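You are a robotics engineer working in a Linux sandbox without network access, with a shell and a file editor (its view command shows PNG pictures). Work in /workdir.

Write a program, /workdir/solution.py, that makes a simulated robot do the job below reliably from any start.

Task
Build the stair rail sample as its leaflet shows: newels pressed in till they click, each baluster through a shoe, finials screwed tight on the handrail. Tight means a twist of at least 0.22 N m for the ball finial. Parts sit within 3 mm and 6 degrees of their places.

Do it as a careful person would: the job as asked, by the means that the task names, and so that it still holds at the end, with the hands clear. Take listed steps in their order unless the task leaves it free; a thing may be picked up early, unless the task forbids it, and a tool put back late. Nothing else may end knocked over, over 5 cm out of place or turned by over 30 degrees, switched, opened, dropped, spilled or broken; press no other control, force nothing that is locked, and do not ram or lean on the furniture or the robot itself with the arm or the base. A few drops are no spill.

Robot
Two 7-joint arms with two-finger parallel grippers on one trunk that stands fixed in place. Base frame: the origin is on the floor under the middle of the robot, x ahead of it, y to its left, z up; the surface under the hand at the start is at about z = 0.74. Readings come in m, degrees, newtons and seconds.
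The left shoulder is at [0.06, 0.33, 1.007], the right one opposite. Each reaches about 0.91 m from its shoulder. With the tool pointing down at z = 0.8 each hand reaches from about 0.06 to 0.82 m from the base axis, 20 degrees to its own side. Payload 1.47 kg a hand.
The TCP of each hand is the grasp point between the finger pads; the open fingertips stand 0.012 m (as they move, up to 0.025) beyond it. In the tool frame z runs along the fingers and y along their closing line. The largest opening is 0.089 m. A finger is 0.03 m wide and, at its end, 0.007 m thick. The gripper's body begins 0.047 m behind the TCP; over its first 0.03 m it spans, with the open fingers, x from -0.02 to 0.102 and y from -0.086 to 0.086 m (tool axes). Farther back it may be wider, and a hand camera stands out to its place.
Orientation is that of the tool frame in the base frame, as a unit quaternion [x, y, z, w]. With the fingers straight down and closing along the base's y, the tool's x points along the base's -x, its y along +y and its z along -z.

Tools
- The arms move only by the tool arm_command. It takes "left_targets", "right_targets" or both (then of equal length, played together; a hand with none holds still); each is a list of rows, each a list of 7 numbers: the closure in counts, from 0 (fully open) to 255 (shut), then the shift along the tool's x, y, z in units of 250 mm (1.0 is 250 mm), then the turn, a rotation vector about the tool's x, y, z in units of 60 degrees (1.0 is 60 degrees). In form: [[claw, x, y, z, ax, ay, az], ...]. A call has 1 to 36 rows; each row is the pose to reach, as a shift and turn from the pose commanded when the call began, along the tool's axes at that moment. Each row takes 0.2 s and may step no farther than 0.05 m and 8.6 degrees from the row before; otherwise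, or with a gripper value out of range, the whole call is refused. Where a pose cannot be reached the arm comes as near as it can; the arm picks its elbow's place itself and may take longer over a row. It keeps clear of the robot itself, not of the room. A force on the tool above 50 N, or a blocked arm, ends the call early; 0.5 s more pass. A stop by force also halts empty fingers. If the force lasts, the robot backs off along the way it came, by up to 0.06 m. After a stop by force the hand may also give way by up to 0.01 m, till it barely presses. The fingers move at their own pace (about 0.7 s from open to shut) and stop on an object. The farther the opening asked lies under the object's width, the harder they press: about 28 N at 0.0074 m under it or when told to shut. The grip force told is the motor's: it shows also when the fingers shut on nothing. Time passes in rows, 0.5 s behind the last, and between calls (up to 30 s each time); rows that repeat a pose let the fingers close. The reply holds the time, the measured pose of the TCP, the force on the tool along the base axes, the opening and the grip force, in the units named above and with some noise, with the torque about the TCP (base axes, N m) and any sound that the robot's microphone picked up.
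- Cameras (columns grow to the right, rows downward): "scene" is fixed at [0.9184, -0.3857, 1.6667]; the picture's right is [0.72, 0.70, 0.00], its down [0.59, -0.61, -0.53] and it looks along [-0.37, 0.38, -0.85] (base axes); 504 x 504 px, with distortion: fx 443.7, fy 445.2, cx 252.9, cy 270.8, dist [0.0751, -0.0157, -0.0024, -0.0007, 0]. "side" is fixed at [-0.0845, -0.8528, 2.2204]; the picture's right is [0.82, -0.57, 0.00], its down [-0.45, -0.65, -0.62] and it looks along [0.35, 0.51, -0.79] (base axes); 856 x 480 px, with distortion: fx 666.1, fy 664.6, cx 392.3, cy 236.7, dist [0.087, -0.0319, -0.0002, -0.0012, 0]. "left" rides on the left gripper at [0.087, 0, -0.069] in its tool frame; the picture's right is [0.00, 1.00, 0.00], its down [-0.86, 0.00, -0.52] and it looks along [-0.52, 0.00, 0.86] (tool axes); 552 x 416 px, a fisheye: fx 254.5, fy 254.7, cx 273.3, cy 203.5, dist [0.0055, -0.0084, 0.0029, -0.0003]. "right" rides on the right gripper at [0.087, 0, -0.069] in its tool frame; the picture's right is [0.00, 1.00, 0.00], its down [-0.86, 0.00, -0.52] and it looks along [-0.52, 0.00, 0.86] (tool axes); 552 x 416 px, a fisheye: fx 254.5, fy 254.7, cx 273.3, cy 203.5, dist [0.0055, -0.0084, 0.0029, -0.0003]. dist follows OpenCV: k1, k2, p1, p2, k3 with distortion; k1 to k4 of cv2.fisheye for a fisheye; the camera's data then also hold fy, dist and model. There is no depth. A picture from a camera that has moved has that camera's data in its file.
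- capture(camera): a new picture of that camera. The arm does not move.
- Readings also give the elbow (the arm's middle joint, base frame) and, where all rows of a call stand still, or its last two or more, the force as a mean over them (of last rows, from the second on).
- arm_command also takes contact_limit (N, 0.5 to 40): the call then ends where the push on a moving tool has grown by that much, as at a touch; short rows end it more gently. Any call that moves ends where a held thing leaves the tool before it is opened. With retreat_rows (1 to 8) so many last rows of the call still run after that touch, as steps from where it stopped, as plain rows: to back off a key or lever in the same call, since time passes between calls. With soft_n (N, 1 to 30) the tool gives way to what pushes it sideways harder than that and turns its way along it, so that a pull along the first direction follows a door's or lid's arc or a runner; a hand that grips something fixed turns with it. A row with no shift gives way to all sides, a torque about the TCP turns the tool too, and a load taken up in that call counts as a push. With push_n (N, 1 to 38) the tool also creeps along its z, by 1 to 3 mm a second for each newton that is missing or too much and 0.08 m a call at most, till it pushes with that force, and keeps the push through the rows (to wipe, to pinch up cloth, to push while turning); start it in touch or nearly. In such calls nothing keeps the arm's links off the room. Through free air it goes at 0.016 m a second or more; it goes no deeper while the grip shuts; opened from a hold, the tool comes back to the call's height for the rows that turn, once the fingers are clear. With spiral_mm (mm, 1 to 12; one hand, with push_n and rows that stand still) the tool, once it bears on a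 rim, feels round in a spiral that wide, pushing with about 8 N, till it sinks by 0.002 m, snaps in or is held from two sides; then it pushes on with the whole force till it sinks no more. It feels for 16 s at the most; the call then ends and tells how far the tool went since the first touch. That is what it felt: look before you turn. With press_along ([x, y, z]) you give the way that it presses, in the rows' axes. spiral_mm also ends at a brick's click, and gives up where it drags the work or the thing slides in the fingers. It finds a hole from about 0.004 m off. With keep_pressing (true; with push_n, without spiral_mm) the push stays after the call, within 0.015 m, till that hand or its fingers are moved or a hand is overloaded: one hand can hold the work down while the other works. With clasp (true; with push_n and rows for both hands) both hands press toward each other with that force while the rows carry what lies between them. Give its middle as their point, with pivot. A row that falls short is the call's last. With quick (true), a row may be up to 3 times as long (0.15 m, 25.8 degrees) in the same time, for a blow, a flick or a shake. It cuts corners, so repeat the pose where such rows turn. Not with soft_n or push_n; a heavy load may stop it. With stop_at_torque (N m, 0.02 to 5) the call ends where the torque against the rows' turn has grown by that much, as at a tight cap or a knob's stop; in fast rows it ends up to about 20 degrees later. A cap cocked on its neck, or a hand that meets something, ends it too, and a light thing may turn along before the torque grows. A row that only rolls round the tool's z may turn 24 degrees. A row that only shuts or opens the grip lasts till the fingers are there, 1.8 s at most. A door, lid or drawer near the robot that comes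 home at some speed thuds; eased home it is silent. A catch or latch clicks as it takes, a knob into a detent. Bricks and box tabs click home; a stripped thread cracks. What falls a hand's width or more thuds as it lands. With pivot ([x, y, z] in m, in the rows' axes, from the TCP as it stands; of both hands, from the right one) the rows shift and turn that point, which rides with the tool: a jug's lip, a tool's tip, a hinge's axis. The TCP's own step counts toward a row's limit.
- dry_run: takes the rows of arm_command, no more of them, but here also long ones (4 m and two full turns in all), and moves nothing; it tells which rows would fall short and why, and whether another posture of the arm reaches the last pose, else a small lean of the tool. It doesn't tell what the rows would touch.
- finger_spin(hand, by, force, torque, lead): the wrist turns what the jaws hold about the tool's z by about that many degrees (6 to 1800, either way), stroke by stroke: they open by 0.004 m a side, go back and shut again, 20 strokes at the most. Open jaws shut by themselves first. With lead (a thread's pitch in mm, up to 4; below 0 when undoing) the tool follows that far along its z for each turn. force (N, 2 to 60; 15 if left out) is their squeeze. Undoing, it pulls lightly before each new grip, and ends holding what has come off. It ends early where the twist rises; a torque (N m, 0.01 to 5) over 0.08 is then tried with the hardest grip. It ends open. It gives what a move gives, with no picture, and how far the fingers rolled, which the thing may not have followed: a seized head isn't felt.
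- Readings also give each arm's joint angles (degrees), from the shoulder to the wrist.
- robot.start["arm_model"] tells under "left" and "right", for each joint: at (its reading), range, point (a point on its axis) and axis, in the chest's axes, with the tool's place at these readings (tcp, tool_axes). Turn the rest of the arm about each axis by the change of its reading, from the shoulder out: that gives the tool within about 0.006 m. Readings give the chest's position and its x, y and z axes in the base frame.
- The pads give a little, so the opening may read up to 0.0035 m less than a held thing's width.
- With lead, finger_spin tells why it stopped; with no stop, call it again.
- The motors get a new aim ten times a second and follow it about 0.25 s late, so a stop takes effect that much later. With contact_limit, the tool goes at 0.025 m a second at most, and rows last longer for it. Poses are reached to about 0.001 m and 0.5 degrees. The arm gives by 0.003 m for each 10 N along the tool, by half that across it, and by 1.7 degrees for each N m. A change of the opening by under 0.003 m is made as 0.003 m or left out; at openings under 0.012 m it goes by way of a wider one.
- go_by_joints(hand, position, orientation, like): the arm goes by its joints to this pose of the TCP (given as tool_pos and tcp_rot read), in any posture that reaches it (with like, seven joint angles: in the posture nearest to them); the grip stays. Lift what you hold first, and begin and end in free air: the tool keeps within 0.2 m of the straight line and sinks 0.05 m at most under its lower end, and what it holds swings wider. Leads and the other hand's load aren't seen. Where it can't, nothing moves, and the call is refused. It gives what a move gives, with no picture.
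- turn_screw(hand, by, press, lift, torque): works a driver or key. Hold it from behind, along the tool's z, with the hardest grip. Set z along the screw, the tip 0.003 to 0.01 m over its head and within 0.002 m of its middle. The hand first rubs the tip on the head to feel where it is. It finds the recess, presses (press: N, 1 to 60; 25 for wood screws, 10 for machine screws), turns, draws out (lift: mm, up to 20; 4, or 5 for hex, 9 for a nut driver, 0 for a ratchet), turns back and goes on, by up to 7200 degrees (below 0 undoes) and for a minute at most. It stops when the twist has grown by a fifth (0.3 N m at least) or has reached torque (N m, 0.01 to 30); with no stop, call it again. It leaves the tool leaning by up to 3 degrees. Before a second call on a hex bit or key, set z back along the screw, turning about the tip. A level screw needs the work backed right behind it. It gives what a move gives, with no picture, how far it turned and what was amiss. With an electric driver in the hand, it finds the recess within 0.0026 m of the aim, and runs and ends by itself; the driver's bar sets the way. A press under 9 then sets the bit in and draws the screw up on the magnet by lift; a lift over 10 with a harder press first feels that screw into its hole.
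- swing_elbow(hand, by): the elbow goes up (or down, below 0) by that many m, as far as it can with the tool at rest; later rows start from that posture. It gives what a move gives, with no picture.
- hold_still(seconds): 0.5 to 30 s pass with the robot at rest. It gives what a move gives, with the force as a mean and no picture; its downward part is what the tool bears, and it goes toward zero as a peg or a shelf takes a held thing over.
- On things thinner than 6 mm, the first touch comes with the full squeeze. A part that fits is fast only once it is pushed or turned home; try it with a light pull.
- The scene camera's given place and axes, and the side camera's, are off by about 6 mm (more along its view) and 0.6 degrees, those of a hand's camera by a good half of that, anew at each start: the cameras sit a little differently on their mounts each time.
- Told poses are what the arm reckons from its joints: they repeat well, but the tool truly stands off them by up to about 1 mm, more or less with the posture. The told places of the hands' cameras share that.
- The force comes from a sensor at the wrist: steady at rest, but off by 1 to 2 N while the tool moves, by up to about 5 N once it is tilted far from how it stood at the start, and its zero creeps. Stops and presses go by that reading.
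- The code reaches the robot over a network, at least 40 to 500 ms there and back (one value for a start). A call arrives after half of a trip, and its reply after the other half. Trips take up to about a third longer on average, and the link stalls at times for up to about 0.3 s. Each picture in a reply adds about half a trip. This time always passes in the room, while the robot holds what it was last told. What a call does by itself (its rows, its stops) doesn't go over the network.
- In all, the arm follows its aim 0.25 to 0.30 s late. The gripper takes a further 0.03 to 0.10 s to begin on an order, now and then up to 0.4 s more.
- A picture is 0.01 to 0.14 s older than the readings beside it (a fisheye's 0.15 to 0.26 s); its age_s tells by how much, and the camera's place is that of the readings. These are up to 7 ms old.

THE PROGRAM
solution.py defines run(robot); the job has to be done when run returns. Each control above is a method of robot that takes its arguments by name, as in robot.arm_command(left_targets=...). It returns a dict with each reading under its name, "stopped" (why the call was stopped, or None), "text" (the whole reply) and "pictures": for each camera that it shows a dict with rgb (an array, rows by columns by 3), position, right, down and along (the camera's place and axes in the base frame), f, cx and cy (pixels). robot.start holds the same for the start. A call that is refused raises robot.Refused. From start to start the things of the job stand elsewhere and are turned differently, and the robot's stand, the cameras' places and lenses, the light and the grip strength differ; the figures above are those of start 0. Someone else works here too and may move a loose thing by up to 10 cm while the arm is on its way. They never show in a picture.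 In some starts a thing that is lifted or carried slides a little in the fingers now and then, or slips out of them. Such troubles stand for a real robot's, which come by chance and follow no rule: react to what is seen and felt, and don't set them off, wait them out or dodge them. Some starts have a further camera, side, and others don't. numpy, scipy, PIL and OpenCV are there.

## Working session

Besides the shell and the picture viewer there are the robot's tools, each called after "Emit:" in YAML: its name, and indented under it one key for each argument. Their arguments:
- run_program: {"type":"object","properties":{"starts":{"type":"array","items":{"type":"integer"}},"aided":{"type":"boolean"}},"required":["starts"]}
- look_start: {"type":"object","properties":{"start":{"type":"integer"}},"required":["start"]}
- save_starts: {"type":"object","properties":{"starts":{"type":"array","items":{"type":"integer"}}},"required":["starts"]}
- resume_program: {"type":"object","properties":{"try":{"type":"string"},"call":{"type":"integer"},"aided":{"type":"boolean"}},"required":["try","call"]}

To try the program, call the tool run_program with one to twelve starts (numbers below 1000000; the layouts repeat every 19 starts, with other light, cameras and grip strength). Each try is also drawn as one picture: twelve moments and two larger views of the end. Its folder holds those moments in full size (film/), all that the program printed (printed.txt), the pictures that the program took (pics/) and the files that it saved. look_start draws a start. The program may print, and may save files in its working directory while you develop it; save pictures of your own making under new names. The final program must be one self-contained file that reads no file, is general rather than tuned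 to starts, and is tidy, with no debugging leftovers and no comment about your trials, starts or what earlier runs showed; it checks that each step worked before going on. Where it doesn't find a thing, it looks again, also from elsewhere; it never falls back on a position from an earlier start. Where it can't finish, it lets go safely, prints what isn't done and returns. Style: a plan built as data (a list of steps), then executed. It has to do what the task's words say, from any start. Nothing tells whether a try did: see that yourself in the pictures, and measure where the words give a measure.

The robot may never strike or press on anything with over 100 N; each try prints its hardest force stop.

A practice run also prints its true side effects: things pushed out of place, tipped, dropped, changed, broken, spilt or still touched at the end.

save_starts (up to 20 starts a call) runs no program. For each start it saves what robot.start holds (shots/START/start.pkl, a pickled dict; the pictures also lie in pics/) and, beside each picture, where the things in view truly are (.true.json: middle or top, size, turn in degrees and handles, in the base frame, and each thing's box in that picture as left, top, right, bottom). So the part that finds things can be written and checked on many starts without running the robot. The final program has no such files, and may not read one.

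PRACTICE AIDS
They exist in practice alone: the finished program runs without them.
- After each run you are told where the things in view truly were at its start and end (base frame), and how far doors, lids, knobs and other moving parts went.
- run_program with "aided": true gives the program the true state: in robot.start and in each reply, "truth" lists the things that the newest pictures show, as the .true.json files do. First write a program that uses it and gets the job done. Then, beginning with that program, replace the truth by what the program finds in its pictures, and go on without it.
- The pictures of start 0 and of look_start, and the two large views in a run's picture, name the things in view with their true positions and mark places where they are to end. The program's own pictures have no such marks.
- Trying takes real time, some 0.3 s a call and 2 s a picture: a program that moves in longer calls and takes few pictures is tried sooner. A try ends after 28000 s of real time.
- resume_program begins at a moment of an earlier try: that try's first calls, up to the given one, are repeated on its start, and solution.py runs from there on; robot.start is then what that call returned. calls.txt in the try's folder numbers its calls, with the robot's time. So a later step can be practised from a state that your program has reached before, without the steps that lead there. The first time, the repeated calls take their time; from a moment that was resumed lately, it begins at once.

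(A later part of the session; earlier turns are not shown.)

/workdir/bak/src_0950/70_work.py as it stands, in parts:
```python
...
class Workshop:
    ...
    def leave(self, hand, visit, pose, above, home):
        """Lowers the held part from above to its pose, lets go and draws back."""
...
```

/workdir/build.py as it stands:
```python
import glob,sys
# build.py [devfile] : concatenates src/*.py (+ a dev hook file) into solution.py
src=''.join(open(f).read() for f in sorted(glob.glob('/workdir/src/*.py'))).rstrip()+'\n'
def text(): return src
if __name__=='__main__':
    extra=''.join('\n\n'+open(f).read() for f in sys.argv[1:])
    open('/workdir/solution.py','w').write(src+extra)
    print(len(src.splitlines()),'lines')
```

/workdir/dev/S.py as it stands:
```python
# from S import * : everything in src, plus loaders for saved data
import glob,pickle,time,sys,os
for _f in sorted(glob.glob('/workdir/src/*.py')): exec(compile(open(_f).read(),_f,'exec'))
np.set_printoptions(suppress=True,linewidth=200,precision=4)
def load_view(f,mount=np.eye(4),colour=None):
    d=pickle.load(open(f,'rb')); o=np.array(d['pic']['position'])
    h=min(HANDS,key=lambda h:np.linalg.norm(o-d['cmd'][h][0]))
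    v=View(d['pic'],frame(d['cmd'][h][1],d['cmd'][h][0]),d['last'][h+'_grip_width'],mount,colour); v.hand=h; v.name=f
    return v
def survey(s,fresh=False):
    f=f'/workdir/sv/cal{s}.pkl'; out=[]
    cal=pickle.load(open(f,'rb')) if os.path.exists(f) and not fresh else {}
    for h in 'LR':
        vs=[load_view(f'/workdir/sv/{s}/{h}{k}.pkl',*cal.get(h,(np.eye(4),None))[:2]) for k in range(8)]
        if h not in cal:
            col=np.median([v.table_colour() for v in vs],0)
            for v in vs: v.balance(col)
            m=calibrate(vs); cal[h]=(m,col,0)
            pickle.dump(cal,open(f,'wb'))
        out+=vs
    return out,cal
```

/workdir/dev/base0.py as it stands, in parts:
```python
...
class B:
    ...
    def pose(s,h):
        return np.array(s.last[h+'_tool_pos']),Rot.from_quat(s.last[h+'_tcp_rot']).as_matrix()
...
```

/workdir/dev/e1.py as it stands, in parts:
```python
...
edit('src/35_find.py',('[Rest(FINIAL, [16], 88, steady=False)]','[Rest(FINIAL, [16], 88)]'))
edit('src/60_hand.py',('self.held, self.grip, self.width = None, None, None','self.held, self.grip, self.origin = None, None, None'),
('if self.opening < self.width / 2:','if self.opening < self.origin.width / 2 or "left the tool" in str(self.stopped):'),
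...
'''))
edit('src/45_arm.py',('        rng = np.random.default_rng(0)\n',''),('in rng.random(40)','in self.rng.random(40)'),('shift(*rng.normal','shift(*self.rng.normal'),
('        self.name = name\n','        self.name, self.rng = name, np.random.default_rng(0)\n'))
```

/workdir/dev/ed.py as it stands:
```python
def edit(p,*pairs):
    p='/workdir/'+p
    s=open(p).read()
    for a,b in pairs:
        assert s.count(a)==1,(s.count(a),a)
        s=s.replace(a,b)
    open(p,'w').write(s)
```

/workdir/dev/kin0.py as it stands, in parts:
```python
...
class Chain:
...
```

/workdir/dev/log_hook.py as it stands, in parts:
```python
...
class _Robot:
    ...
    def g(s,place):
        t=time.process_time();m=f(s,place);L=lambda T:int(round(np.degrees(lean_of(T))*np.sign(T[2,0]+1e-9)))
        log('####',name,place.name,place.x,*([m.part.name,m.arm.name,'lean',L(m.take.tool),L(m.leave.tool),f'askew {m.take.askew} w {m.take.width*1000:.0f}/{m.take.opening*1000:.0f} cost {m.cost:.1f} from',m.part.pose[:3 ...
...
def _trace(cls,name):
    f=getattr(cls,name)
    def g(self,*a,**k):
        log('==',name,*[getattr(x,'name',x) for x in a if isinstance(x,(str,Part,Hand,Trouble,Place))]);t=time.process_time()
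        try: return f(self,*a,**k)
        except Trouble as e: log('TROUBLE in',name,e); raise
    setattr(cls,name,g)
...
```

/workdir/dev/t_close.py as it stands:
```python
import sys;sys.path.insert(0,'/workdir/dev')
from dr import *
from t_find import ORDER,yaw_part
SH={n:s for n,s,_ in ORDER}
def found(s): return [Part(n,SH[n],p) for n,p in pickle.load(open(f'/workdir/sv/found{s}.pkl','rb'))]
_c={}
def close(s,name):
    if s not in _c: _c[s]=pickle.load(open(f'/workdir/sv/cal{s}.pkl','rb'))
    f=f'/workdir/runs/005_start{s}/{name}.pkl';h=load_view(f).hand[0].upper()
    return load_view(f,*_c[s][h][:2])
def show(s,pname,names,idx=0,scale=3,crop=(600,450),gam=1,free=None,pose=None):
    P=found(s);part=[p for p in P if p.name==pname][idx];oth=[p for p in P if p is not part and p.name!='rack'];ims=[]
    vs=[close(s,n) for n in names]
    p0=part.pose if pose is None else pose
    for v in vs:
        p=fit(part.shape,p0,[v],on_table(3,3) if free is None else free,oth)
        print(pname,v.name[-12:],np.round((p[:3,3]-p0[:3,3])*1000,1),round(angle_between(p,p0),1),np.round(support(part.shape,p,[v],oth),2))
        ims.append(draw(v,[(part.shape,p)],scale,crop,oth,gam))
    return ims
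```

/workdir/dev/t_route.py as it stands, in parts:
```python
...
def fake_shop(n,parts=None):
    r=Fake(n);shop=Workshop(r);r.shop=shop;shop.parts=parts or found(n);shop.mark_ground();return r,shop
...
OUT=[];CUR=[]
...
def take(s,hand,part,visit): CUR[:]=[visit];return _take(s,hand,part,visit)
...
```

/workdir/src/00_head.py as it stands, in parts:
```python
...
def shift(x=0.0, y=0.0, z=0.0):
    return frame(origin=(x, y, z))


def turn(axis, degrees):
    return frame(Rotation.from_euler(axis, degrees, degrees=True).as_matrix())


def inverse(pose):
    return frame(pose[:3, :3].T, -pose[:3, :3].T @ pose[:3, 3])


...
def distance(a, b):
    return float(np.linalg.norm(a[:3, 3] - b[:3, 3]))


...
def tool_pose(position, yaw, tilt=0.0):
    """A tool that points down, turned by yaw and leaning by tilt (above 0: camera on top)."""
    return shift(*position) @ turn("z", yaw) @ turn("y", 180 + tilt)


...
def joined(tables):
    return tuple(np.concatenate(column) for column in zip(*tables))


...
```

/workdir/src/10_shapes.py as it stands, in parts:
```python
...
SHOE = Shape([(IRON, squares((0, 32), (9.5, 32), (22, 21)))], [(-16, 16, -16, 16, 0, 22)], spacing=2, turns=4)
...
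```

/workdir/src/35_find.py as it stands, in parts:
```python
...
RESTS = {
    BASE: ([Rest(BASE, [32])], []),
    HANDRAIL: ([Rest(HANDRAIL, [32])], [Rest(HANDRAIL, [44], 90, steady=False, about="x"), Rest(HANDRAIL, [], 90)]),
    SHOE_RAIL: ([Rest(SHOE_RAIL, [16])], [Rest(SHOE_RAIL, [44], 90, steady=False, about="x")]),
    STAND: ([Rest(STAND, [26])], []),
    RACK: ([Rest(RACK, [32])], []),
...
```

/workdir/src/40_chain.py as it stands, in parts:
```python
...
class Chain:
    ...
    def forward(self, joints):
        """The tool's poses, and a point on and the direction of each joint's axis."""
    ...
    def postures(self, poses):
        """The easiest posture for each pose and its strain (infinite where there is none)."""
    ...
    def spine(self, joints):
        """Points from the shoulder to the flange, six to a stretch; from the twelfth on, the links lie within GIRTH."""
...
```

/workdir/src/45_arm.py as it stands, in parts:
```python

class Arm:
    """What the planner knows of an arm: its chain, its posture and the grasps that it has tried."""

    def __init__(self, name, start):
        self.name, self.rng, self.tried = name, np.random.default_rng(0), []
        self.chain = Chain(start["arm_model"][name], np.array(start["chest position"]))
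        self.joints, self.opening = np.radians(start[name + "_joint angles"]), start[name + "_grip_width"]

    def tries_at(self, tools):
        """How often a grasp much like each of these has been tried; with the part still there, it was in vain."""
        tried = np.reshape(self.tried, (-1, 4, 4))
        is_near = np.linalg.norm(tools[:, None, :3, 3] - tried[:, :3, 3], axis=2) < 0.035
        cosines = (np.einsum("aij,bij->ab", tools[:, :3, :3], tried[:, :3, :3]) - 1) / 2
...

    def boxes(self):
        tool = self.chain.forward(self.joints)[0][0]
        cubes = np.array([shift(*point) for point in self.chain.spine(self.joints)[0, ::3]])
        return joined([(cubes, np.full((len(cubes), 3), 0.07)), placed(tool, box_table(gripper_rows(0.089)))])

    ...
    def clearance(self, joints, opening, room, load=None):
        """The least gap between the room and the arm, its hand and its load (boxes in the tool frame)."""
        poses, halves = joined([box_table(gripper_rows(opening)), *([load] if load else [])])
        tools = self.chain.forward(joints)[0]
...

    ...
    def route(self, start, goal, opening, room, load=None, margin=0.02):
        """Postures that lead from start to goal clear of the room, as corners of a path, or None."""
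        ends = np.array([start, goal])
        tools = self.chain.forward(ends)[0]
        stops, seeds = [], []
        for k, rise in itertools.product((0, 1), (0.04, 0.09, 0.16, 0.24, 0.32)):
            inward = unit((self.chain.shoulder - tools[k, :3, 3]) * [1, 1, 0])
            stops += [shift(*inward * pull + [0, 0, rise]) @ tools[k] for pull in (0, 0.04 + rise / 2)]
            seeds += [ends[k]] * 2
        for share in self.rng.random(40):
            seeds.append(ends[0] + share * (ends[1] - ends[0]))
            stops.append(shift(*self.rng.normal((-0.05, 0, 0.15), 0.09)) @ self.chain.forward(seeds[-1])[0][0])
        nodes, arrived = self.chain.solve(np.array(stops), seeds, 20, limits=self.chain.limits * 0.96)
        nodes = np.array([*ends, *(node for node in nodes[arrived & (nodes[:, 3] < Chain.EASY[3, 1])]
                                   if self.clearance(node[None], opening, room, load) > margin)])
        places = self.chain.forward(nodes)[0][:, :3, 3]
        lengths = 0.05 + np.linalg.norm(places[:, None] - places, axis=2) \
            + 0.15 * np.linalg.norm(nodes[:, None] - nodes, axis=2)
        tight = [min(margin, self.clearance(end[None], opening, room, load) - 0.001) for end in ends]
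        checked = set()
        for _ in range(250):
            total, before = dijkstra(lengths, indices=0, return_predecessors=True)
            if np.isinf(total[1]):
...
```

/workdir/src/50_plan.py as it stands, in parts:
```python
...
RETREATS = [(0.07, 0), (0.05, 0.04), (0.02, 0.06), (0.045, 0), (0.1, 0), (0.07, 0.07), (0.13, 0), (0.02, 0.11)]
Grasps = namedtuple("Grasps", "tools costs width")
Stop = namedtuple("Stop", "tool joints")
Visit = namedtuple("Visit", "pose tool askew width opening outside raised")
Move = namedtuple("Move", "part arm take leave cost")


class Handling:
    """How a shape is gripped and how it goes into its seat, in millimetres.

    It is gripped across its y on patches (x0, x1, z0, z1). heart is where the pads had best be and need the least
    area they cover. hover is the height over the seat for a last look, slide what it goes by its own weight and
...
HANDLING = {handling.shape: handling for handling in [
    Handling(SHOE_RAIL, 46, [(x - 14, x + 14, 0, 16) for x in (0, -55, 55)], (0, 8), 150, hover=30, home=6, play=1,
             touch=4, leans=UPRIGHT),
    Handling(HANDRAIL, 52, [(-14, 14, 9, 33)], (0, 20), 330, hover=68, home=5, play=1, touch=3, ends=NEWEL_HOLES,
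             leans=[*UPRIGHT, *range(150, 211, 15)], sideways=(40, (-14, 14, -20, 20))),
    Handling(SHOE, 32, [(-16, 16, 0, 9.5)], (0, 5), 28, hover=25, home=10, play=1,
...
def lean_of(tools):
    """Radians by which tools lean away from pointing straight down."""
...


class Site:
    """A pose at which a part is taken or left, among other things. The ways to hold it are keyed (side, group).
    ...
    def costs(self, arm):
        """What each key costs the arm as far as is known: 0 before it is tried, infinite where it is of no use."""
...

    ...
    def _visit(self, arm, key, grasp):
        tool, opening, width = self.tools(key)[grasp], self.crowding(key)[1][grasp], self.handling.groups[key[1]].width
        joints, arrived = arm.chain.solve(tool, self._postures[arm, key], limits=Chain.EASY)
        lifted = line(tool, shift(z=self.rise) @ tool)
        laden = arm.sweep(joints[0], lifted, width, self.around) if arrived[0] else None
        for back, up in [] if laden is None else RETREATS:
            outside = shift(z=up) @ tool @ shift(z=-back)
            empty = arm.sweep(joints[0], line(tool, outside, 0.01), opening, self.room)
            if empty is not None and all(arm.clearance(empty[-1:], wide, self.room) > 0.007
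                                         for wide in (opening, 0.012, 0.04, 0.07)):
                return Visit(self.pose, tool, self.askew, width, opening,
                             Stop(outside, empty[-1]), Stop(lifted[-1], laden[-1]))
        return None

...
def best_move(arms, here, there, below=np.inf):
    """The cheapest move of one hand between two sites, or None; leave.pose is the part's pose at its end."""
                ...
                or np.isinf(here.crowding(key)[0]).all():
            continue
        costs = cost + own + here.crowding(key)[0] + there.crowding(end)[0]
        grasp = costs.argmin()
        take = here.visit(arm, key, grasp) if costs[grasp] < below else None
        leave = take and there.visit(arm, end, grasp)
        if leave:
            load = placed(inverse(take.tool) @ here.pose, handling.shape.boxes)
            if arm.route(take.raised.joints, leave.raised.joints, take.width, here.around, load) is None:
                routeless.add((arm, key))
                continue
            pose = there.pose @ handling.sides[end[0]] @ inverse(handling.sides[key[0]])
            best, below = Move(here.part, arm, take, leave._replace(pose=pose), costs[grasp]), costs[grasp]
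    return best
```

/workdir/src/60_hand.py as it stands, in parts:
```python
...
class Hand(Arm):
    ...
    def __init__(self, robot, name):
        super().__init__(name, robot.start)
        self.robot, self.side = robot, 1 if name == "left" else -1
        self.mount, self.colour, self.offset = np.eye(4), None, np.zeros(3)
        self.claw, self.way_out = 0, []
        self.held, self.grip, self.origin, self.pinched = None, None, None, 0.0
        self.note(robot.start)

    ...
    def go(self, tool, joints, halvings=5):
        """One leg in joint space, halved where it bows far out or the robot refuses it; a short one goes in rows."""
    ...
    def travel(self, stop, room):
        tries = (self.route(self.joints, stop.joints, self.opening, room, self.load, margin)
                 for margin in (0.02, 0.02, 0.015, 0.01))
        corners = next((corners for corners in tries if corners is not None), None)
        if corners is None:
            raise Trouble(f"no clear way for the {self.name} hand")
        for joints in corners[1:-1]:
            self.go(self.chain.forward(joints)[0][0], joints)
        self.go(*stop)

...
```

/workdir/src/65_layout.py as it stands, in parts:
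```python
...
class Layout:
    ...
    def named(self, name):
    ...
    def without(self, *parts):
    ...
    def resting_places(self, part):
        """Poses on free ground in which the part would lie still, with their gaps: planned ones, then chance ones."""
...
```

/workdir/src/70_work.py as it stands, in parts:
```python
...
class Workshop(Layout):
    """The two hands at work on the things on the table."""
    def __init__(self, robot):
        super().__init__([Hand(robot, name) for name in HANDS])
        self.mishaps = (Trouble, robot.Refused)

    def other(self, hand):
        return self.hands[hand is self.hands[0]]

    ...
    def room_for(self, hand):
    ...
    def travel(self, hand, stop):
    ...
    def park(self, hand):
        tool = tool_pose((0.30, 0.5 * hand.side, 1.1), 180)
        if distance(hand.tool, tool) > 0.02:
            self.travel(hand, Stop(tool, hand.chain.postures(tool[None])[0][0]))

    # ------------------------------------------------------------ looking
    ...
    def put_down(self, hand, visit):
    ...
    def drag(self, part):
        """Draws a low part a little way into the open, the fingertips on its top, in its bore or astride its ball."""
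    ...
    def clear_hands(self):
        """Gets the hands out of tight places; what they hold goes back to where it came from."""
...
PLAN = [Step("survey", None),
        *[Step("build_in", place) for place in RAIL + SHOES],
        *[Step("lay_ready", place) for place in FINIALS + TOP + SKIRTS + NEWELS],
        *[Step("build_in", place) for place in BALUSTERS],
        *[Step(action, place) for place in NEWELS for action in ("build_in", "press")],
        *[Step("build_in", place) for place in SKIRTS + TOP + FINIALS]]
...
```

```bash
cd /workdir; cat src/40_chain.py; grep -n "boxes()" -r src dev/*.py | grep -v cache_hook | cut -c1-200
```

```text
# ---------------------------------------------------------------- kinematics

class Chain:
    """One arm's joints. All methods work on many postures (rows of radians) at once."""
    EASY = np.radians([[-165, 165], [-100, 105], [-150, 150], [36, 147], [-150, 150], [-82, 150], [-163, 163]])
    GIRTH = 0.046

    def __init__(self, model, chest):
        self.at, self.limits = np.radians(model["at"]), np.radians(model["range"])
        self.points, self.axes = np.array(model["point"]) + chest, unit(model["axis"])
        self.tool = frame(squared(model["tool_axes"]).T, np.array(model["tcp"]) + chest)
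        self.skews = np.array([np.cross(np.eye(3), axis) for axis in self.axes])
        self.shoulder = self.points[0]

    def forward(self, joints):
        """The tool's poses, and a point on and the direction of each joint's axis."""
        angles = np.atleast_2d(joints) - self.at
        turned_by, moved_by = np.tile(np.eye(3), (len(angles), 1, 1)), np.zeros((len(angles), 3))
        points, axes = [], []
        for point, axis, skew, angle in zip(self.points, self.axes, self.skews, angles.T[..., None, None]):
            points.append(turned_by @ point + moved_by)
            axes.append(turned_by @ axis)
            turned_by = turned_by @ (np.eye(3) + np.sin(angle) * skew + (1 - np.cos(angle)) * (skew @ skew))
            moved_by = points[-1] - turned_by @ point
        poses = np.tile(np.eye(4), (len(angles), 1, 1))
        poses[:, :3, :3], poses[:, :3, 3] = turned_by, moved_by
        return poses @ self.tool, np.stack(points, 1), np.stack(axes, 1)

    def solve(self, poses, seeds, steps=12, upright=0.0, limits=None):
        """Postures near the seeds for the poses, and which arrive. upright draws the elbow up on the way."""
        joints, limits = np.array(np.atleast_2d(seeds), float), self.limits if limits is None else limits
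        for step in range(steps + 1):
            tools, points, axes = self.forward(joints)
            twist = Rotation.from_matrix(poses[..., :3, :3] @ tools[:, :3, :3].transpose(0, 2, 1)).as_rotvec()
            error = np.c_[poses[..., :3, 3] - tools[:, :3, 3], 0.25 * twist]
            size = np.linalg.norm(error, axis=1, keepdims=True)
            if step == steps or (size.max() < 1e-4 and not upright):
                return joints, size[:, 0] < 0.001
            rates = np.concatenate([np.cross(axes, tools[:, None, :3, 3] - points), 0.25 * axes], 2)
            inverted = rates @ np.linalg.inv(rates.transpose(0, 2, 1) @ rates + 1e-4 * np.eye(6))
            wish = -joints * [0, 0, 1, 0, 0.05, 0, 0] * (upright if step < steps - 5 else 0)
            error = error * np.minimum(1, 0.12 / (size + 1e-9)) - np.einsum("nj,nji->ni", wish, rates)
            joints = np.clip(joints + wish + np.einsum("nji,ni->nj", inverted, error), limits[:, 0], limits[:, 1])

    def postures(self, poses):
        """The easiest posture for each pose and its strain (infinite where there is none)."""
        wrists = poses[:, :3, 3] - 0.247 * poses[:, :3, 2] - self.shoulder
        seeds = [[0, 0.1, 0, 1.6, twist, bend, 0] for twist, bend in ((0, 1.2), (0, -0.8), (1.4, 1), (-1.4, 1))]
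        seeds = np.tile(seeds, (len(poses), 1, 1))
        seeds[..., 0] = np.arctan2(wrists[:, 1:2], wrists[:, :1]) * self.axes[0, 2]
        seeds, targets = seeds.reshape(-1, 7), np.repeat(poses, 4, 0)
        roll = self.forward(seeds)[0][:, :3, :3].transpose(0, 2, 1) @ targets[:, :3, :3]
        seeds[:, 6] = -np.arctan2(roll[:, 1, 0] - roll[:, 0, 1], roll[:, 0, 0] + roll[:, 1, 1])
        joints, arrived = self.solve(targets, seeds, 24, 0.5, np.r_[self.EASY[:6], [[-9, 9]]])
        joints[:, 6] = (joints[:, 6] + np.pi) % (2 * np.pi) - np.pi
        strain = np.where(arrived, self.strain(joints), np.inf).reshape(-1, 4)
        return joints.reshape(-1, 4, 7)[np.arange(len(poses)), strain.argmin(1)], strain.min(1)

    def strain(self, joints):
        slack = np.minimum(joints - self.EASY[:, 0], self.EASY[:, 1] - joints)
        strain = np.abs(joints) @ [0, 0, 0.5, 0, 0.2, 0, 0.05] + 0.5 * np.exp(-slack / 0.15).sum(1)
        return np.where(slack.min(1) < -1e-6, np.inf, strain)

    def follow(self, start, poses):
        """The postures that the arm takes along a line of poses, or None where it would fall short."""
        joints, path = start, []
        for pose in poses:
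            joints, arrived = self.solve(pose, joints, limits=self.limits * 0.985)
            if not arrived[0] or not np.radians(33) < joints[0, 3] < np.radians(152):
                return None
            path.append(joints[0])

    def spine(self, joints):
        """Points from the shoulder to the flange, six to a stretch; from the twelfth on, the links lie within GIRTH."""
        tools, points, axes = self.forward(joints)
        wrist, aside = points[:, 5], axes[:, 5] * np.sign(self.shoulder[1])
        fore = axes[:, 4] * np.sign(np.sum(axes[:, 4] * (wrist - points[:, 3]), 1, keepdims=True))
        corners = np.stack([points[:, 1], points[:, 3],
                            *(wrist - back * fore + out * aside for back, out in (
                                (0.31, 0), (0.15, 0), (0.06, 0.042), (0, 0.044), (0, -0.018))),
                            *(tools[:, :3, 3] - back * tools[:, :3, 2] for back in (0.245, 0.19)), wrist], 1)
        return np.linspace(corners[:, :-1], corners[:, 1:], 6, False, axis=2).reshape(len(tools), -1, 3)


def line(start, end, step=0.02, swing=5.0):
    """Poses on the straight way from start (left out) to end."""
    count = max(1, int(np.ceil(max(distance(start, end) / step, angle_between(start, end) / swing))))
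    twist = np.r_[end[:3, 3] - start[:3, 3], Rotation.from_matrix(end[:3, :3] @ start[:3, :3].T).as_rotvec()]
    return [nudged(start, twist * k / count, start[:3, 3]) for k in range(1, count + 1)]

src/70_work.py:33:        return room_of(self.without(hand.held), self.other(hand).boxes())
```

```bash
cd /workdir; export OMP_NUM_THREADS=1 OPENBLAS_NUM_THREADS=1; python3 - <<'E'
import sys;sys.path.insert(0,'dev')
from ed import edit
edit('src/45_arm.py',
('''class Arm:
    """What the planner knows of an arm: its chain, its posture and the grasps that it has tried."""
''','''Stop = namedtuple("Stop", "tool joints")


class Arm:
    """What the planner knows of an arm: its chain, its posture and the grasps that it has tried.

    berth is where it waits while the other arm works, and neighbour the boxes of the other arm at its own berth.
    """
'''),
('''start[name + "_grip_width"]

''','''start[name + "_grip_width"]
        self.side = 1 if name == "left" else -1
        parked = tool_pose((0.30, 0.5 * self.side, 1.1), 180)
        self.berth, self.neighbour = Stop(parked, self.chain.postures(parked[None])[0][0]), None

'''),
('''    def boxes(self):
        tool = self.chain.forward(self.joints)[0][0]
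        cubes = np.array([shift(*point) for point in self.chain.spine(self.joints)[0, ::3]])
''','''    def boxes(self, joints):
        tool = self.chain.forward(joints)[0][0]
        cubes = np.array([shift(*point) for point in self.chain.spine(joints)[0, ::3]])
'''))
edit('src/50_plan.py',('''Stop = namedtuple("Stop", "tool joints")
''',''),
('''        for back, up in [] if laden is None else RETREATS:
''','''        if laden is None or arm.clearance(laden, width, arm.neighbour) < 0.01:
            return None
        for back, up in RETREATS:
'''),
('''            if empty is not None and all(arm.clearance(empty[-1:], wide, self.room) > 0.007
                                         for wide in (opening, 0.012, 0.04, 0.07)):
''','''            if empty is not None and all(arm.clearance(empty[-1:], wide, joined([self.room, arm.neighbour])) > 0.007
                                         for wide in (opening, 0.012, 0.04, 0.07)):
'''))
edit('src/60_hand.py',('''        self.robot, self.side = robot, 1 if name == "left" else -1
        self.mount, self.colour, self.offset = np.eye(4), None, np.zeros(3)
''','''        self.robot, self.mount, self.colour, self.offset = robot, np.eye(4), None, np.zeros(3)
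'''))
edit('src/70_work.py',('''        self.mishaps = (Trouble, robot.Refused)
''','''        self.mishaps = (Trouble, robot.Refused)
        for hand in self.hands:
            self.other(hand).neighbour = hand.boxes(hand.berth.joints)
'''),
('''self.other(hand).boxes())''','''self.other(hand).boxes(self.other(hand).joints))'''),
('''        tool = tool_pose((0.30, 0.5 * hand.side, 1.1), 180)
        if distance(hand.tool, tool) > 0.02:
            self.travel(hand, Stop(tool, hand.chain.postures(tool[None])[0][0]))
''','''        if distance(hand.tool, hand.berth.tool) > 0.02:
            self.travel(hand, hand.berth)
'''))
E
python3 build.py; awk 'length>120' src/*.py; (timeout 570 python3 dev/t_route.py 0 1 2 3 4 5 6 7 8 9 > /tmp/r1.txt 2>&1) & (timeout 570 python3 dev/t_route.py 10 11 12 13 14 15 16 17 18 > /tmp/r2.txt 2>&1); wait; cat /tmp/r1.txt /tmp/r2.txt
```

```text
2160 lines
0 sim 750 cpu 72 ssh*:r50,50A30(4.9) ffi*:l-18,70(2.9) ffi*:l-28,60(4.7)
1 sim 720 cpu 55 ffi*:l-23,65(2.8) ffi*:l-28,60(3.4)
2 sim 709 cpu 64 ffi*:l53,-35(3.0) ffi*:r-28,60(2.7 10s)
3 sim 746 cpu 165 ffi*:l-38,50(2.6) ffi*:l-22,-22(2.2 112s) ffi*:l-33,55(2.5)
4 sim 722 cpu 48 ffi*:l-23,65(3.0) ffi*:r-23,65(3.0)
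5 sim 715 cpu 68 ffi*:r43,-45(2.9 12s) ffi*:r-38,50(2.8 12s)
6 sim 721 cpu 56 ffi*:l-23,65(3.6 12s) ffi*:l-33,55(2.7)
10 sim 676 cpu 169 ffi*:l-28,60(3.1) ffi*:l10,10(5.9 104s) FAIL[lay ready finial at 170 mm: no clear way for the left hand] FAIL[build in twisted baluster at -102 mm: no clear way for the left hand] FAIL[build in knuckle baluster at -34 mm: no clear way for the left hand] ffi*:l53,-35(2.6)
11 sim 741 cpu 70 ffi*:l48,-40(2.7) ffi*:r43,-45(2.9 12s)
12 sim 788 cpu 86 ffi*:l-28,60(2.4) ffi*:r-23,65(2.8 10s) wne*:l45,45(5.4 25s) NO-oak newel 5s one*:l35,35(2.7)
13 sim 777 cpu 109 ffi*:l-12,-12(1.9 54s) ffi*:l48,-40(2.8) ffi*:l-38,50(2.9) wne*:l25,25(2.5)
14 sim 731 cpu 53 ffi*:l-23,65(3.6) ffi*:r43,-45(3.1)
```

```bash
cd /workdir; export OMP_NUM_THREADS=1 OPENBLAS_NUM_THREADS=1; cat > /tmp/t13.py <<'E'
import sys;sys.path.insert(0,'/workdir/dev')
from t_route import *
import traceback
r,shop=fake_shop(10)
for p in shop.parts: print(p.name,p.seat is not None,(p.middle*1000).round(),round(np.degrees(np.arctan2(p.pose[1,0],p.pose[0,0]))),p.pose[:3,2].round(2))
_lr=Workshop.long_relay
def lr(s,here,early,late):
    print('long',len(early),len(late));m=_lr(s,here,early,late);print(m and (m.cost,m.take.tool.round(2),m.leave.tool.round(2)));return m
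Workshop.long_relay=lr
for step in PLAN[1:8]:
    try: getattr(shop,step.action)(step.place)
    except Trouble as e:
        traceback.print_exc()
        for h in shop.hands: print(h.name,h.held and h.held.name,h.tool.round(2),np.degrees(h.joints).round(),h.opening,h.clearance(h.joints[None],h.opening,shop.room_for(h),h.load))
        pickle.dump(([(p.name,p.pose) for p in shop.parts],shop.hands[0].joints,shop.hands[0].opening),open('/tmp/st.pkl','wb'))
print(OUT)
E
cat dev/dr.py | head -20; timeout 500 python3 /tmp/t13.py
```

```text
from S import *
COL={0:(0,255,0),1:(255,128,0),2:(255,0,255)}
def draw(view,items,scale=3,crop=None,others=(),gam=1.0):
    im=cv2.resize((255*(np.clip(view.rgb[...,::-1],0,255)/255)**gam).astype(np.uint8),None,fx=scale,fy=scale,interpolation=cv2.INTER_CUBIC)
    px=[]
    for shape,pose in items:
        o=Outline(shape,pose,view,others,3)
        if not o.count: continue
        px.append(o.pixels)
        for p,k in zip(o.pixels,o.kind):
            cv2.circle(im,tuple(np.round(((p+.5)*scale-.5)*4).astype(int)),5,COL[k],-1,cv2.LINE_AA,2)
    if crop:
        if not px: return None
        px=np.concatenate(px);c=(px.min(0)+px.max(0))/2*scale;w,h=crop
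        x0=int(np.clip(c[0]-w/2,0,max(0,im.shape[1]-w)));y0=int(np.clip(c[1]-h/2,0,max(0,im.shape[0]-h)))
        im=im[y0:y0+h,x0:x0+w]
    return im
def sheet(ims,cols,out='/workdir/v/a.png'):
    ims=[i for i in ims if i is not None]
    H=max(i.shape[0] for i in ims);W=max(i.shape[1] for i in ims);rows=(len(ims)+cols-1)//cols
base False [509.   5. 764.] -94 [0. 0. 1.]
leaflet False [840.   6. 873.] -92 [0. 0. 1.]
handrail False [390.   6. 760.] 89 [0. 0. 1.]
shoe rail False [628.   3. 748.] 92 [0. 0. 1.]
newel stand False [576. 315. 755.] 0 [0. 0. 1.]
oak newel False [630. 435. 761.] 177 [-1.    0.05  0.  ]
rack False [ 499. -265.  759.] 0 [0. 0. 1.]
white newel False [652. 229. 856.] 3 [0. 0. 1.]
white skirt False [396. 450. 753.] 37 [0. 0. 1.]
oak skirt False [504. 414. 753.] 10 [0. 0. 1.]
finial False [437. 329. 757.] 34 [0.83 0.56 0.03]
finial False [734. 265. 757.] 145 [-0.82  0.58  0.03]
shoe False [ 702. -265.  751.] 20 [0. 0. 1.]
shoe False [ 460. -456.  751.] 57 [0. 0. 1.]
shoe False [ 523. -420.  751.] 29 [0. 0. 1.]
shoe False [ 512. -340.  751.] 32 [0. 0. 1.]
twisted baluster False [ 590. -266.  842.] 0 [0. 0. 1.]
knuckle baluster False [ 530. -265.  842.] 0 [0. 0. 1.]
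twisted baluster False [ 470. -265.  842.] 0 [0. 0. 1.]
knuckle baluster False [ 410. -265.  842.] 0 [0. 0. 1.]
long 94 56
(np.float64(5.85813001324119), array([[-0.56, -0.82, -0.13,  0.74],
       [-0.81,  0.58, -0.12,  0.27],
       [ 0.17,  0.03, -0.98,  0.77],
       [ 0.  ,  0.  ,  0.  ,  1.  ]]), array([[ 0.85, -0.51,  0.13,  0.69],
       [-0.5 , -0.86, -0.12, -0.05],
       [ 0.17,  0.03, -0.98,  0.77],
       [ 0.  ,  0.  ,  0.  ,  1.  ]]))
left finial [[-0.56 -0.82 -0.13  0.74]
 [-0.81  0.58 -0.12  0.27]
 [ 0.17  0.03 -0.98  0.8 ]
 [ 0.    0.    0.    1.  ]] [   3.   63.    0.   47.    7.   77. -124.] 0.051000000000000004 0.004394658334111617
right None [[ 1.   0.  -0.   0.3]
 [ 0.  -1.  -0.  -0.5]
 [-0.   0.  -1.   1.1]
 [ 0.   0.   0.   1. ]] [-35. -35.  -0. 126.  -0.  89. -35.] 0.04183529411764706 0.04
['ffi*:l-28,60(3.1)', 'ffi*:l10,10(5.9 97s)']Traceback (most recent call last):
  File "/tmp/t13.py", line 11, in <module>
    try: getattr(shop,step.action)(step.place)
         ~~~~~~~~~~~~~~~~~~~~~~~~~^^^^^^^^^^^^
  File "/workdir/src/70_work.py", line 334, in lay_ready
    self.put_down(move.arm, move.leave)
    ~~~~~~~~~~~~~^^^^^^^^^^^^^^^^^^^^^^
  File "/workdir/src/70_work.py", line 267, in put_down
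    self.travel(hand, visit.raised)
    ~~~~~~~~~~~^^^^^^^^^^^^^^^^^^^^
  File "/workdir/src/70_work.py", line 46, in travel
    hand.travel(stop, self.room_for(hand))
    ~~~~~~~~~~~^^^^^^^^^^^^^^^^^^^^^^^^^^^
  File "/workdir/src/60_hand.py", line 134, in travel
    raise Trouble(f"no clear way for the {self.name} hand")
S.Trouble: no clear way for the left hand
```

```bash
cd /workdir; export OMP_NUM_THREADS=1 OPENBLAS_NUM_THREADS=1; python3 - <<'E'
import sys;sys.path.insert(0,'dev')
from ed import edit
edit('src/45_arm.py',
('''Stop = namedtuple("Stop", "tool joints")
''','''# A pose of the tool, the posture for it and postures by way of which it has been found to be reached.
Stop = namedtuple("Stop", "tool joints via", defaults=((),))
'''),
('''        """Postures that lead from start to goal clear of the room, as corners of a path, or None."""
        ends = np.array([start, goal])
''','''        """Postures that lead from the start posture to the goal clear of the room, as corners of a path, or None."""
        ends = np.array([start, goal.joints])
'''),
('''        nodes = np.array([*ends, *(node for node in nodes[arrived & (nodes[:, 3] < Chain.EASY[3, 1])]
''','''        nodes = np.array([*ends, *(node for node in [*goal.via, *nodes[arrived & (nodes[:, 3] < Chain.EASY[3, 1])]]
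'''))
edit('src/50_plan.py',
('''            if arm.route(take.raised.joints, leave.raised.joints, take.width, here.around, load) is None:
                routeless.add((arm, key))
                continue
            pose = there.pose @ handling.sides[end[0]] @ inverse(handling.sides[key[0]])
            best, below = Move(here.part, arm, take, leave._replace(pose=pose), costs[grasp]), costs[grasp]
''','''            corners = arm.route(take.raised.joints, leave.raised, take.width, here.around, load)
            if corners is None:
                routeless.add((arm, key))
                continue
            leave = leave._replace(pose=there.pose @ handling.sides[end[0]] @ inverse(handling.sides[key[0]]),
                                   raised=leave.raised._replace(via=corners[1:-1]))
            best, below = Move(here.part, arm, take, leave, costs[grasp]), costs[grasp]
'''))
edit('src/60_hand.py',('self.route(self.joints, stop.joints, ','self.route(self.joints, stop, '),('self.go(*stop)','self.go(stop.tool, stop.joints)'))
E
grep -n "\.route(" src/*.py dev/log_hook.py; python3 build.py; awk 'length>120' src/*.py; cat dev/S.py | head -20; nohup python3 dev/t_route.py 10 7 8 9 0 1 2 3 4 > /tmp/r1.txt 2>&1 & nohup python3 dev/t_route.py 15 16 17 18 11 12 13 14 5 6 > /tmp/r2.txt 2>&1 & sleep 560; cat /tmp/r1.txt /tmp/r2.txt
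```

```text
src/50_plan.py:224:            corners = arm.route(take.raised.joints, leave.raised, take.width, here.around, load)
src/60_hand.py:130:        tries = (self.route(self.joints, stop, self.opening, room, self.load, margin)
2163 lines
# from S import * : everything in src, plus loaders for saved data
import glob,pickle,time,sys,os
for _f in sorted(glob.glob('/workdir/src/*.py')): exec(compile(open(_f).read(),_f,'exec'))
np.set_printoptions(suppress=True,linewidth=200,precision=4)
def load_view(f,mount=np.eye(4),colour=None):
    d=pickle.load(open(f,'rb')); o=np.array(d['pic']['position'])
    h=min(HANDS,key=lambda h:np.linalg.norm(o-d['cmd'][h][0]))
    v=View(d['pic'],frame(d['cmd'][h][1],d['cmd'][h][0]),d['last'][h+'_grip_width'],mount,colour); v.hand=h; v.name=f
    return v
def survey(s,fresh=False):
    f=f'/workdir/sv/cal{s}.pkl'; out=[]
    cal=pickle.load(open(f,'rb')) if os.path.exists(f) and not fresh else {}
    for h in 'LR':
        vs=[load_view(f'/workdir/sv/{s}/{h}{k}.pkl',*cal.get(h,(np.eye(4),None))[:2]) for k in range(8)]
        if h not in cal:
            col=np.median([v.table_colour() for v in vs],0)
            for v in vs: v.balance(col)
            m=calibrate(vs); cal[h]=(m,col,0)
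            pickle.dump(cal,open(f,'wb'))
        out+=vs
10 sim 767 cpu 142 ffi*:l-28,60(3.1) ffi*:l10,10(5.9 88s) ffi*:r-33,55(2.8)
7 sim 717 cpu 55 ffi*:r-23,65(2.8) ffi*:r-18,70(3.7 13s)
8 sim 747 cpu 54 ssh*:r40,40A-15(3.8) ffi*:l-13,75(3.4) ffi*:l43,-45(2.9)
9 sim 726 cpu 54 ffi*:l-28,60(3.1) ffi*:r-38,50(2.8 10s)
0 sim 751 cpu 79 ssh*:r50,50A30(4.9) ffi*:l-18,70(2.9) ffi*:l-28,60(4.7)
1 sim 719 cpu 55 ffi*:l-23,65(2.8) ffi*:l-28,60(3.4)
2 sim 710 cpu 62 ffi*:l53,-35(3.0) ffi*:r-28,60(2.7 10s)
15 sim 753 cpu 146 ffi*:l2,2(1.6 87s) ffi*:r-33,55(2.7) ffi*:r58,-30(3.0)
16 sim 705 cpu 40 ffi*:r-18,70(3.0) ffi*:r-23,65(2.7)
17 sim 712 cpu 56 ffi*:l-33,55(2.7) ffi*:r-23,65(3.0 11s)
18 sim 727 cpu 60 ffi*:l-28,60(2.6) ffi*:l-33,55(2.5)
11 sim 739 cpu 73 ffi*:l48,-40(2.7) ffi*:r43,-45(2.9 13s)
12 sim 788 cpu 95 ffi*:l-28,60(2.4) ffi*:r-23,65(2.8 10s) wne*:l45,45(5.4 28s) NO-oak newel 5s one*:l35,35(2.7)
```

```bash
cd /workdir; export OMP_NUM_THREADS=1 OPENBLAS_NUM_THREADS=1; sleep 200; tail -n 3 /tmp/r1.txt /tmp/r2.txt; mkdir -p /tmp/old && rm -rf /tmp/old/* && cp -r dev /tmp/old/dev && cd /tmp/old && sed -i "s#/workdir/src/#/workdir/bak/src_0450/#" dev/S.py && sed -i "s#/workdir/dev#/tmp/old/dev#" dev/*.py && timeout 330 python3 dev/t_route.py 10 3
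```

```text
==> /tmp/r1.txt <==
2 sim 710 cpu 62 ffi*:l53,-35(3.0) ffi*:r-28,60(2.7 10s)
3 sim 744 cpu 156 ffi*:l-38,50(2.6) ffi*:l-22,-22(2.2 106s) ffi*:l-33,55(2.5)
4 sim 723 cpu 48 ffi*:l-23,65(3.0) ffi*:r-23,65(3.0)

==> /tmp/r2.txt <==
14 sim 730 cpu 52 ffi*:l-23,65(3.6) ffi*:r43,-45(3.1)
5 sim 716 cpu 69 ffi*:r43,-45(2.9 12s) ffi*:r-38,50(2.8 12s)
6 sim 720 cpu 53 ffi*:l-23,65(3.6 12s) ffi*:l-33,55(2.7)
10 sim 763 cpu 75 ffi*:l-28,60(3.1) ffi*:l-10,20(5.4 21s) ffi*:r-28,60(2.8)
3 sim 742 cpu 88 ffi*:l-38,50(2.6) ffi*:l-22,-22(2.2 33s) ffi*:l-33,55(2.6)
```

```bash
cd /workdir; cat dev/log_hook.py; cat build.py; cat dev/lg.sh
```

```text
# dev only: logs every call, fit and picture
import pickle,time,traceback,re
_LOG=open('log.txt','w');_S={'n':0,'t':0,'truth':None,'shop':None}
np.set_printoptions(suppress=True,linewidth=200,precision=2)
def log(*a): print(f"[{_S['n']} {_S['t']:.0f}s]",*a,file=_LOG,flush=True)
class _Robot:
    def __init__(s,r): s._r=r; s.start=r.start; s.Refused=r.Refused; s.pics=0
    def __getattr__(s,name):
        f=getattr(s._r,name)
        def call(**kw):
            try: r=f(**kw)
            except s.Refused as e: log('REFUSED',name,e); raise
            _S['n']+=1; _S['t']=r.get('time_s',_S['t'])
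            if name=='capture':
                s.pics+=1; _S['pic']=r['pictures'][kw['camera']]; _S['truth']=r.get('truth'); return r
            if name=='hold_still' and kw['seconds']<=0.5: return r
            h=kw.get('hand') or ('left' if 'left_targets' in kw else 'right')
            opt={k:v for k,v in kw.items() if k not in('hand','left_targets','right_targets','position','orientation','like','press_along')}
            extra=[l for l in r['text'].splitlines() if not re.match(r'(time_s|left_|right_|chest|truth)',l)]
            if name=='dry_run': log(name,r['text']); return r
            rows=kw.get(h+'_targets')
            info=f"{len(rows)}r c{rows[-1][0]:.0f} d{np.array(rows[-1][1:4])*250} a{np.linalg.norm(rows[-1][4:])*60:.1f}" if rows else ''
            if name=='go_by_joints': info=f"dJ{np.abs(np.array(r[h+'_joint angles'])-kw['like']).max():.0f} J{np.round(r[h+'_joint angles']).astype(int)}"
            log(name[:3],h[0],info,opt or '','p',np.array(r[h+'_tool_pos'])*1000,'F',r[h+'_force'],'M',r[h+'_wrist_torque'],'w',r[h+'_grip_width'],'STOP '+str(r['stopped']) if r['stopped'] else '',*extra)
            return r
        return call
_look=Hand.look
def _look2(self):
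    v=_look(self);shop=_S['shop'];v.n=_S['n']
    pic={k:x for k,x in _S['pic'].items()}
    pic['rgb']=cv2.imencode('.png',np.asarray(pic['rgb'],np.uint8))[1]
    pickle.dump(dict(pic=pic,hand=self.name,tool=self.tool,opening=self.opening,mount=self.mount,colour=self.colour,truth=_S['truth'],joints=[h.joints for h in shop.hands],
        parts=[(p.name,p.pose,p.seat,p is self.held) for p in shop.parts]),open(f"v{_S['n']:04d}.pkl",'wb'))
    log('look',self.name[0]);return v
Hand.look=_look2
def _planned(name):
    f=getattr(Workshop,name)
    def g(s,place):
        t=time.process_time();m=f(s,place);L=lambda T:int(round(np.degrees(lean_of(T))*np.sign(T[2,0]+1e-9)))
        log('####',name,place.name,place.x,*([m.part.name,m.arm.name,'lean',L(m.take.tool),L(m.leave.tool),f'askew {m.take.askew} w {m.take.width*1000:.0f}/{m.take.opening*1000:.0f} cost {m.cost:.1f} from',m.part.pose[:3,3]*1000,'to',m.leave.pose[:3,3]*1000] if m else ['NONE']),f'{time.process_time()-t:.0f}s');return m
    setattr(Workshop,name,g)
_planned('direct_move');_planned('detour')
def _truth(part,pose):
    T=[t for t in _S['truth'] or [] if part.name.split()[-1] in t['name'].split()[-1:]]
    if not T: return ''
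    m=carry(pose,part.shape.middle);t=min(T,key=lambda t:np.linalg.norm(m-t['centre']))
    yaw=np.degrees(np.arctan2(pose[1,0],pose[0,0]))
    return f"vs truth {(m-t['centre'])*1000} yaw {(yaw-t['yaw']+45)%90-45:.1f} tilt {np.degrees(np.arccos(np.clip(pose[2,2],-1,1))):.1f}/{t['tilt']}"
_refit=Workshop.refit
def _refit2(self,part,views,free,*a,**k):
    before=part.pose;pose,share,edges=_refit(self,part,views,free,*a,**k)
    log('   fit',part.name,'moved',(carry(pose,part.shape.middle)-carry(before,part.shape.middle))*1000,f'{angle_between(pose,before):.1f}deg share {share:.2f}/{edges:.0f}',_truth(part,pose))
    return pose,share,edges
Workshop.refit=_refit2
def _trace(cls,name):
    f=getattr(cls,name)
    def g(self,*a,**k):
        log('==',name,*[getattr(x,'name',x) for x in a if isinstance(x,(str,Part,Hand,Trouble,Place))]);t=time.process_time()
        try: return f(self,*a,**k)
        except Trouble as e: log('TROUBLE in',name,e); raise
    setattr(cls,name,g)
for _n in TRACE if 'TRACE' in globals() else ('build_in','take','put_down','lower','press','screw','search_for','inspect','clear_hands'):
    if hasattr(Workshop,_n): _trace(Workshop,_n)
_init=Workshop.__init__
def _init2(self,robot): _init(self,robot); _S['shop']=self
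Workshop.__init__=_init2
_run=run
def run(robot):
    try: _run(_Robot(robot))
    except Exception as e: log(traceback.format_exc()); print('EXC',repr(e))
    log('end cpu',time.process_time())
import glob,sys
# build.py [devfile] : concatenates src/*.py (+ a dev hook file) into solution.py
src=''.join(open(f).read() for f in sorted(glob.glob('/workdir/src/*.py'))).rstrip()+'\n'
def text(): return src
if __name__=='__main__':
    extra=''.join('\n\n'+open(f).read() for f in sys.argv[1:])
    open('/workdir/solution.py','w').write(src+extra)
    print(len(src.splitlines()),'lines')
#!/bin/bash
# lg.sh run start from to : compact log between call numbers
awk -v a=$3 -v b=$4 '{n=substr($1,2)+0; if ($1 ~ /^\[[0-9]/ && n>=a && n<=b) print}' /workdir/runs/$1_start$2/log.txt | grep -v '\] look' | sed -E 's/ (left|right) joints allow a turn about the tool.s z of: \[[^]]*\]//; s/stopped in row ([0-9]+) \((left|right) hand\): the force on the tool changed by as much as was asked.*/touch@\1/; s/  +/ /g; s/\[ /[/g' | cut -c1-${5:-220}
```

```bash
cd /workdir; export OMP_NUM_THREADS=1 OPENBLAS_NUM_THREADS=1; cat > dev/lean_hook.py <<'E'
# dev only: leaning drags and a sideways shoe grasp
_ALL=DRAG_STANCES
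def _tr(s,part):
    s.hands[0].robot.capture(camera='scene')
    T=[t for t in _S['truth'] or [] if part.name==t['name'].split()[-1]]
    if not T: return None
    t=min(T,key=lambda t:np.linalg.norm(part.middle-t['centre']));return np.array(t['centre'])*1000,t['tilt']
_w0=Workshop.ways_to_drag
def _w1(s,part):
    for w in _w0(s,part): s.last=w[0];yield w
Workshop.ways_to_drag=_w1
def _side(s,part):
    H=HANDLING[SHOE];rest=RESTS[SHOE][1][2]
    for sideways in (False,True):
        here=Site(part,part.pose,s.without(part));best=None
        if sideways: here.usable=here.usable&np.array([g.width<0.03 for g in H.groups])
        poses=[p for p,g in itertools.islice(s.resting_places_upset(part),200) if abs(p[2,2]-rest.pose[2,2])<0.02][:25]
        for p in poses: best=best_move(s.hands,here,Site(part,p,here.others),best.cost if best else np.inf) or best
        if not best: print('no move',sideways);return
        s.park(s.other(best.arm));s.take(best.arm,part,best.take);s.put_down(best.arm,best.leave);s.park(best.arm)
        print('moved',sideways,round(best.cost,1),best.take.width,part.middle*1000,_tr(s,part))
def _up(s,part):
    p=part.pose;part.pose=p@turn('y',90)
    try: out=list(itertools.islice(s.resting_places(part),200))
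    finally: part.pose=p
    return out
Workshop.resting_places_upset=_up
def _run(robot):
    global DRAG_STANCES
    s=Workshop(robot);s.survey(None)
    shoes=s.named('shoe');fin=s.named('finial')
    try: _side(s,shoes[3])
    except s.mishaps as e: print('side trouble',e);s.clear_hands()
    for part,k in ((shoes[0],[1,2,3,4]),(shoes[1],[5,7]),(shoes[2],[6,8]),(fin[0],[1,2,3,4])):
        DRAG_STANCES=np.concatenate([_ALL[24*i:24*i+24] for i in k]);a=_tr(s,part);s.last=np.eye(4)
        try: s.drag(part)
        except s.mishaps as e: print('trouble',e);s.clear_hands()
        for h in s.hands: s.park(h)
        part.pose=s.last@part.pose;b=_tr(s,part)
        print('drag',part.name,k,'step',s.last[:2,3]*1000,'went',a and b and (b[0]-a[0],a[1],b[1]))
_trace(Workshop,'drag')
E
python3 build.py dev/log_hook.py dev/lean_hook.py; python3 - <<'E'
import sys;sys.path.insert(0,'/workdir/dev')
from S import *
print([(np.degrees(lean_of(x)).round(), x[2,:3].round(2)) for x in DRAG_STANCES[::24]])
E
```

```text
2163 lines
[(np.float64(0.0), array([-0.,  0., -1.])), (np.float64(18.0), array([-0.  , -0.31, -0.95])), (np.float64(18.0), array([ 0.31,  0.  , -0.95])), (np.float64(18.0), array([-0.31,  0.  , -0.95])), (np.float64(18.0), array([-0.  ,  0.31, -0.95])), (np.float64(36.0), array([-0.  , -0.59, -0.81])), (np.float64(36.0), array([ 0.59,  0.  , -0.81])), (np.float64(36.0), array([-0.59,  0.  , -0.81])), (np.float64(36.0), array([-0.  ,  0.59, -0.81]))]
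```

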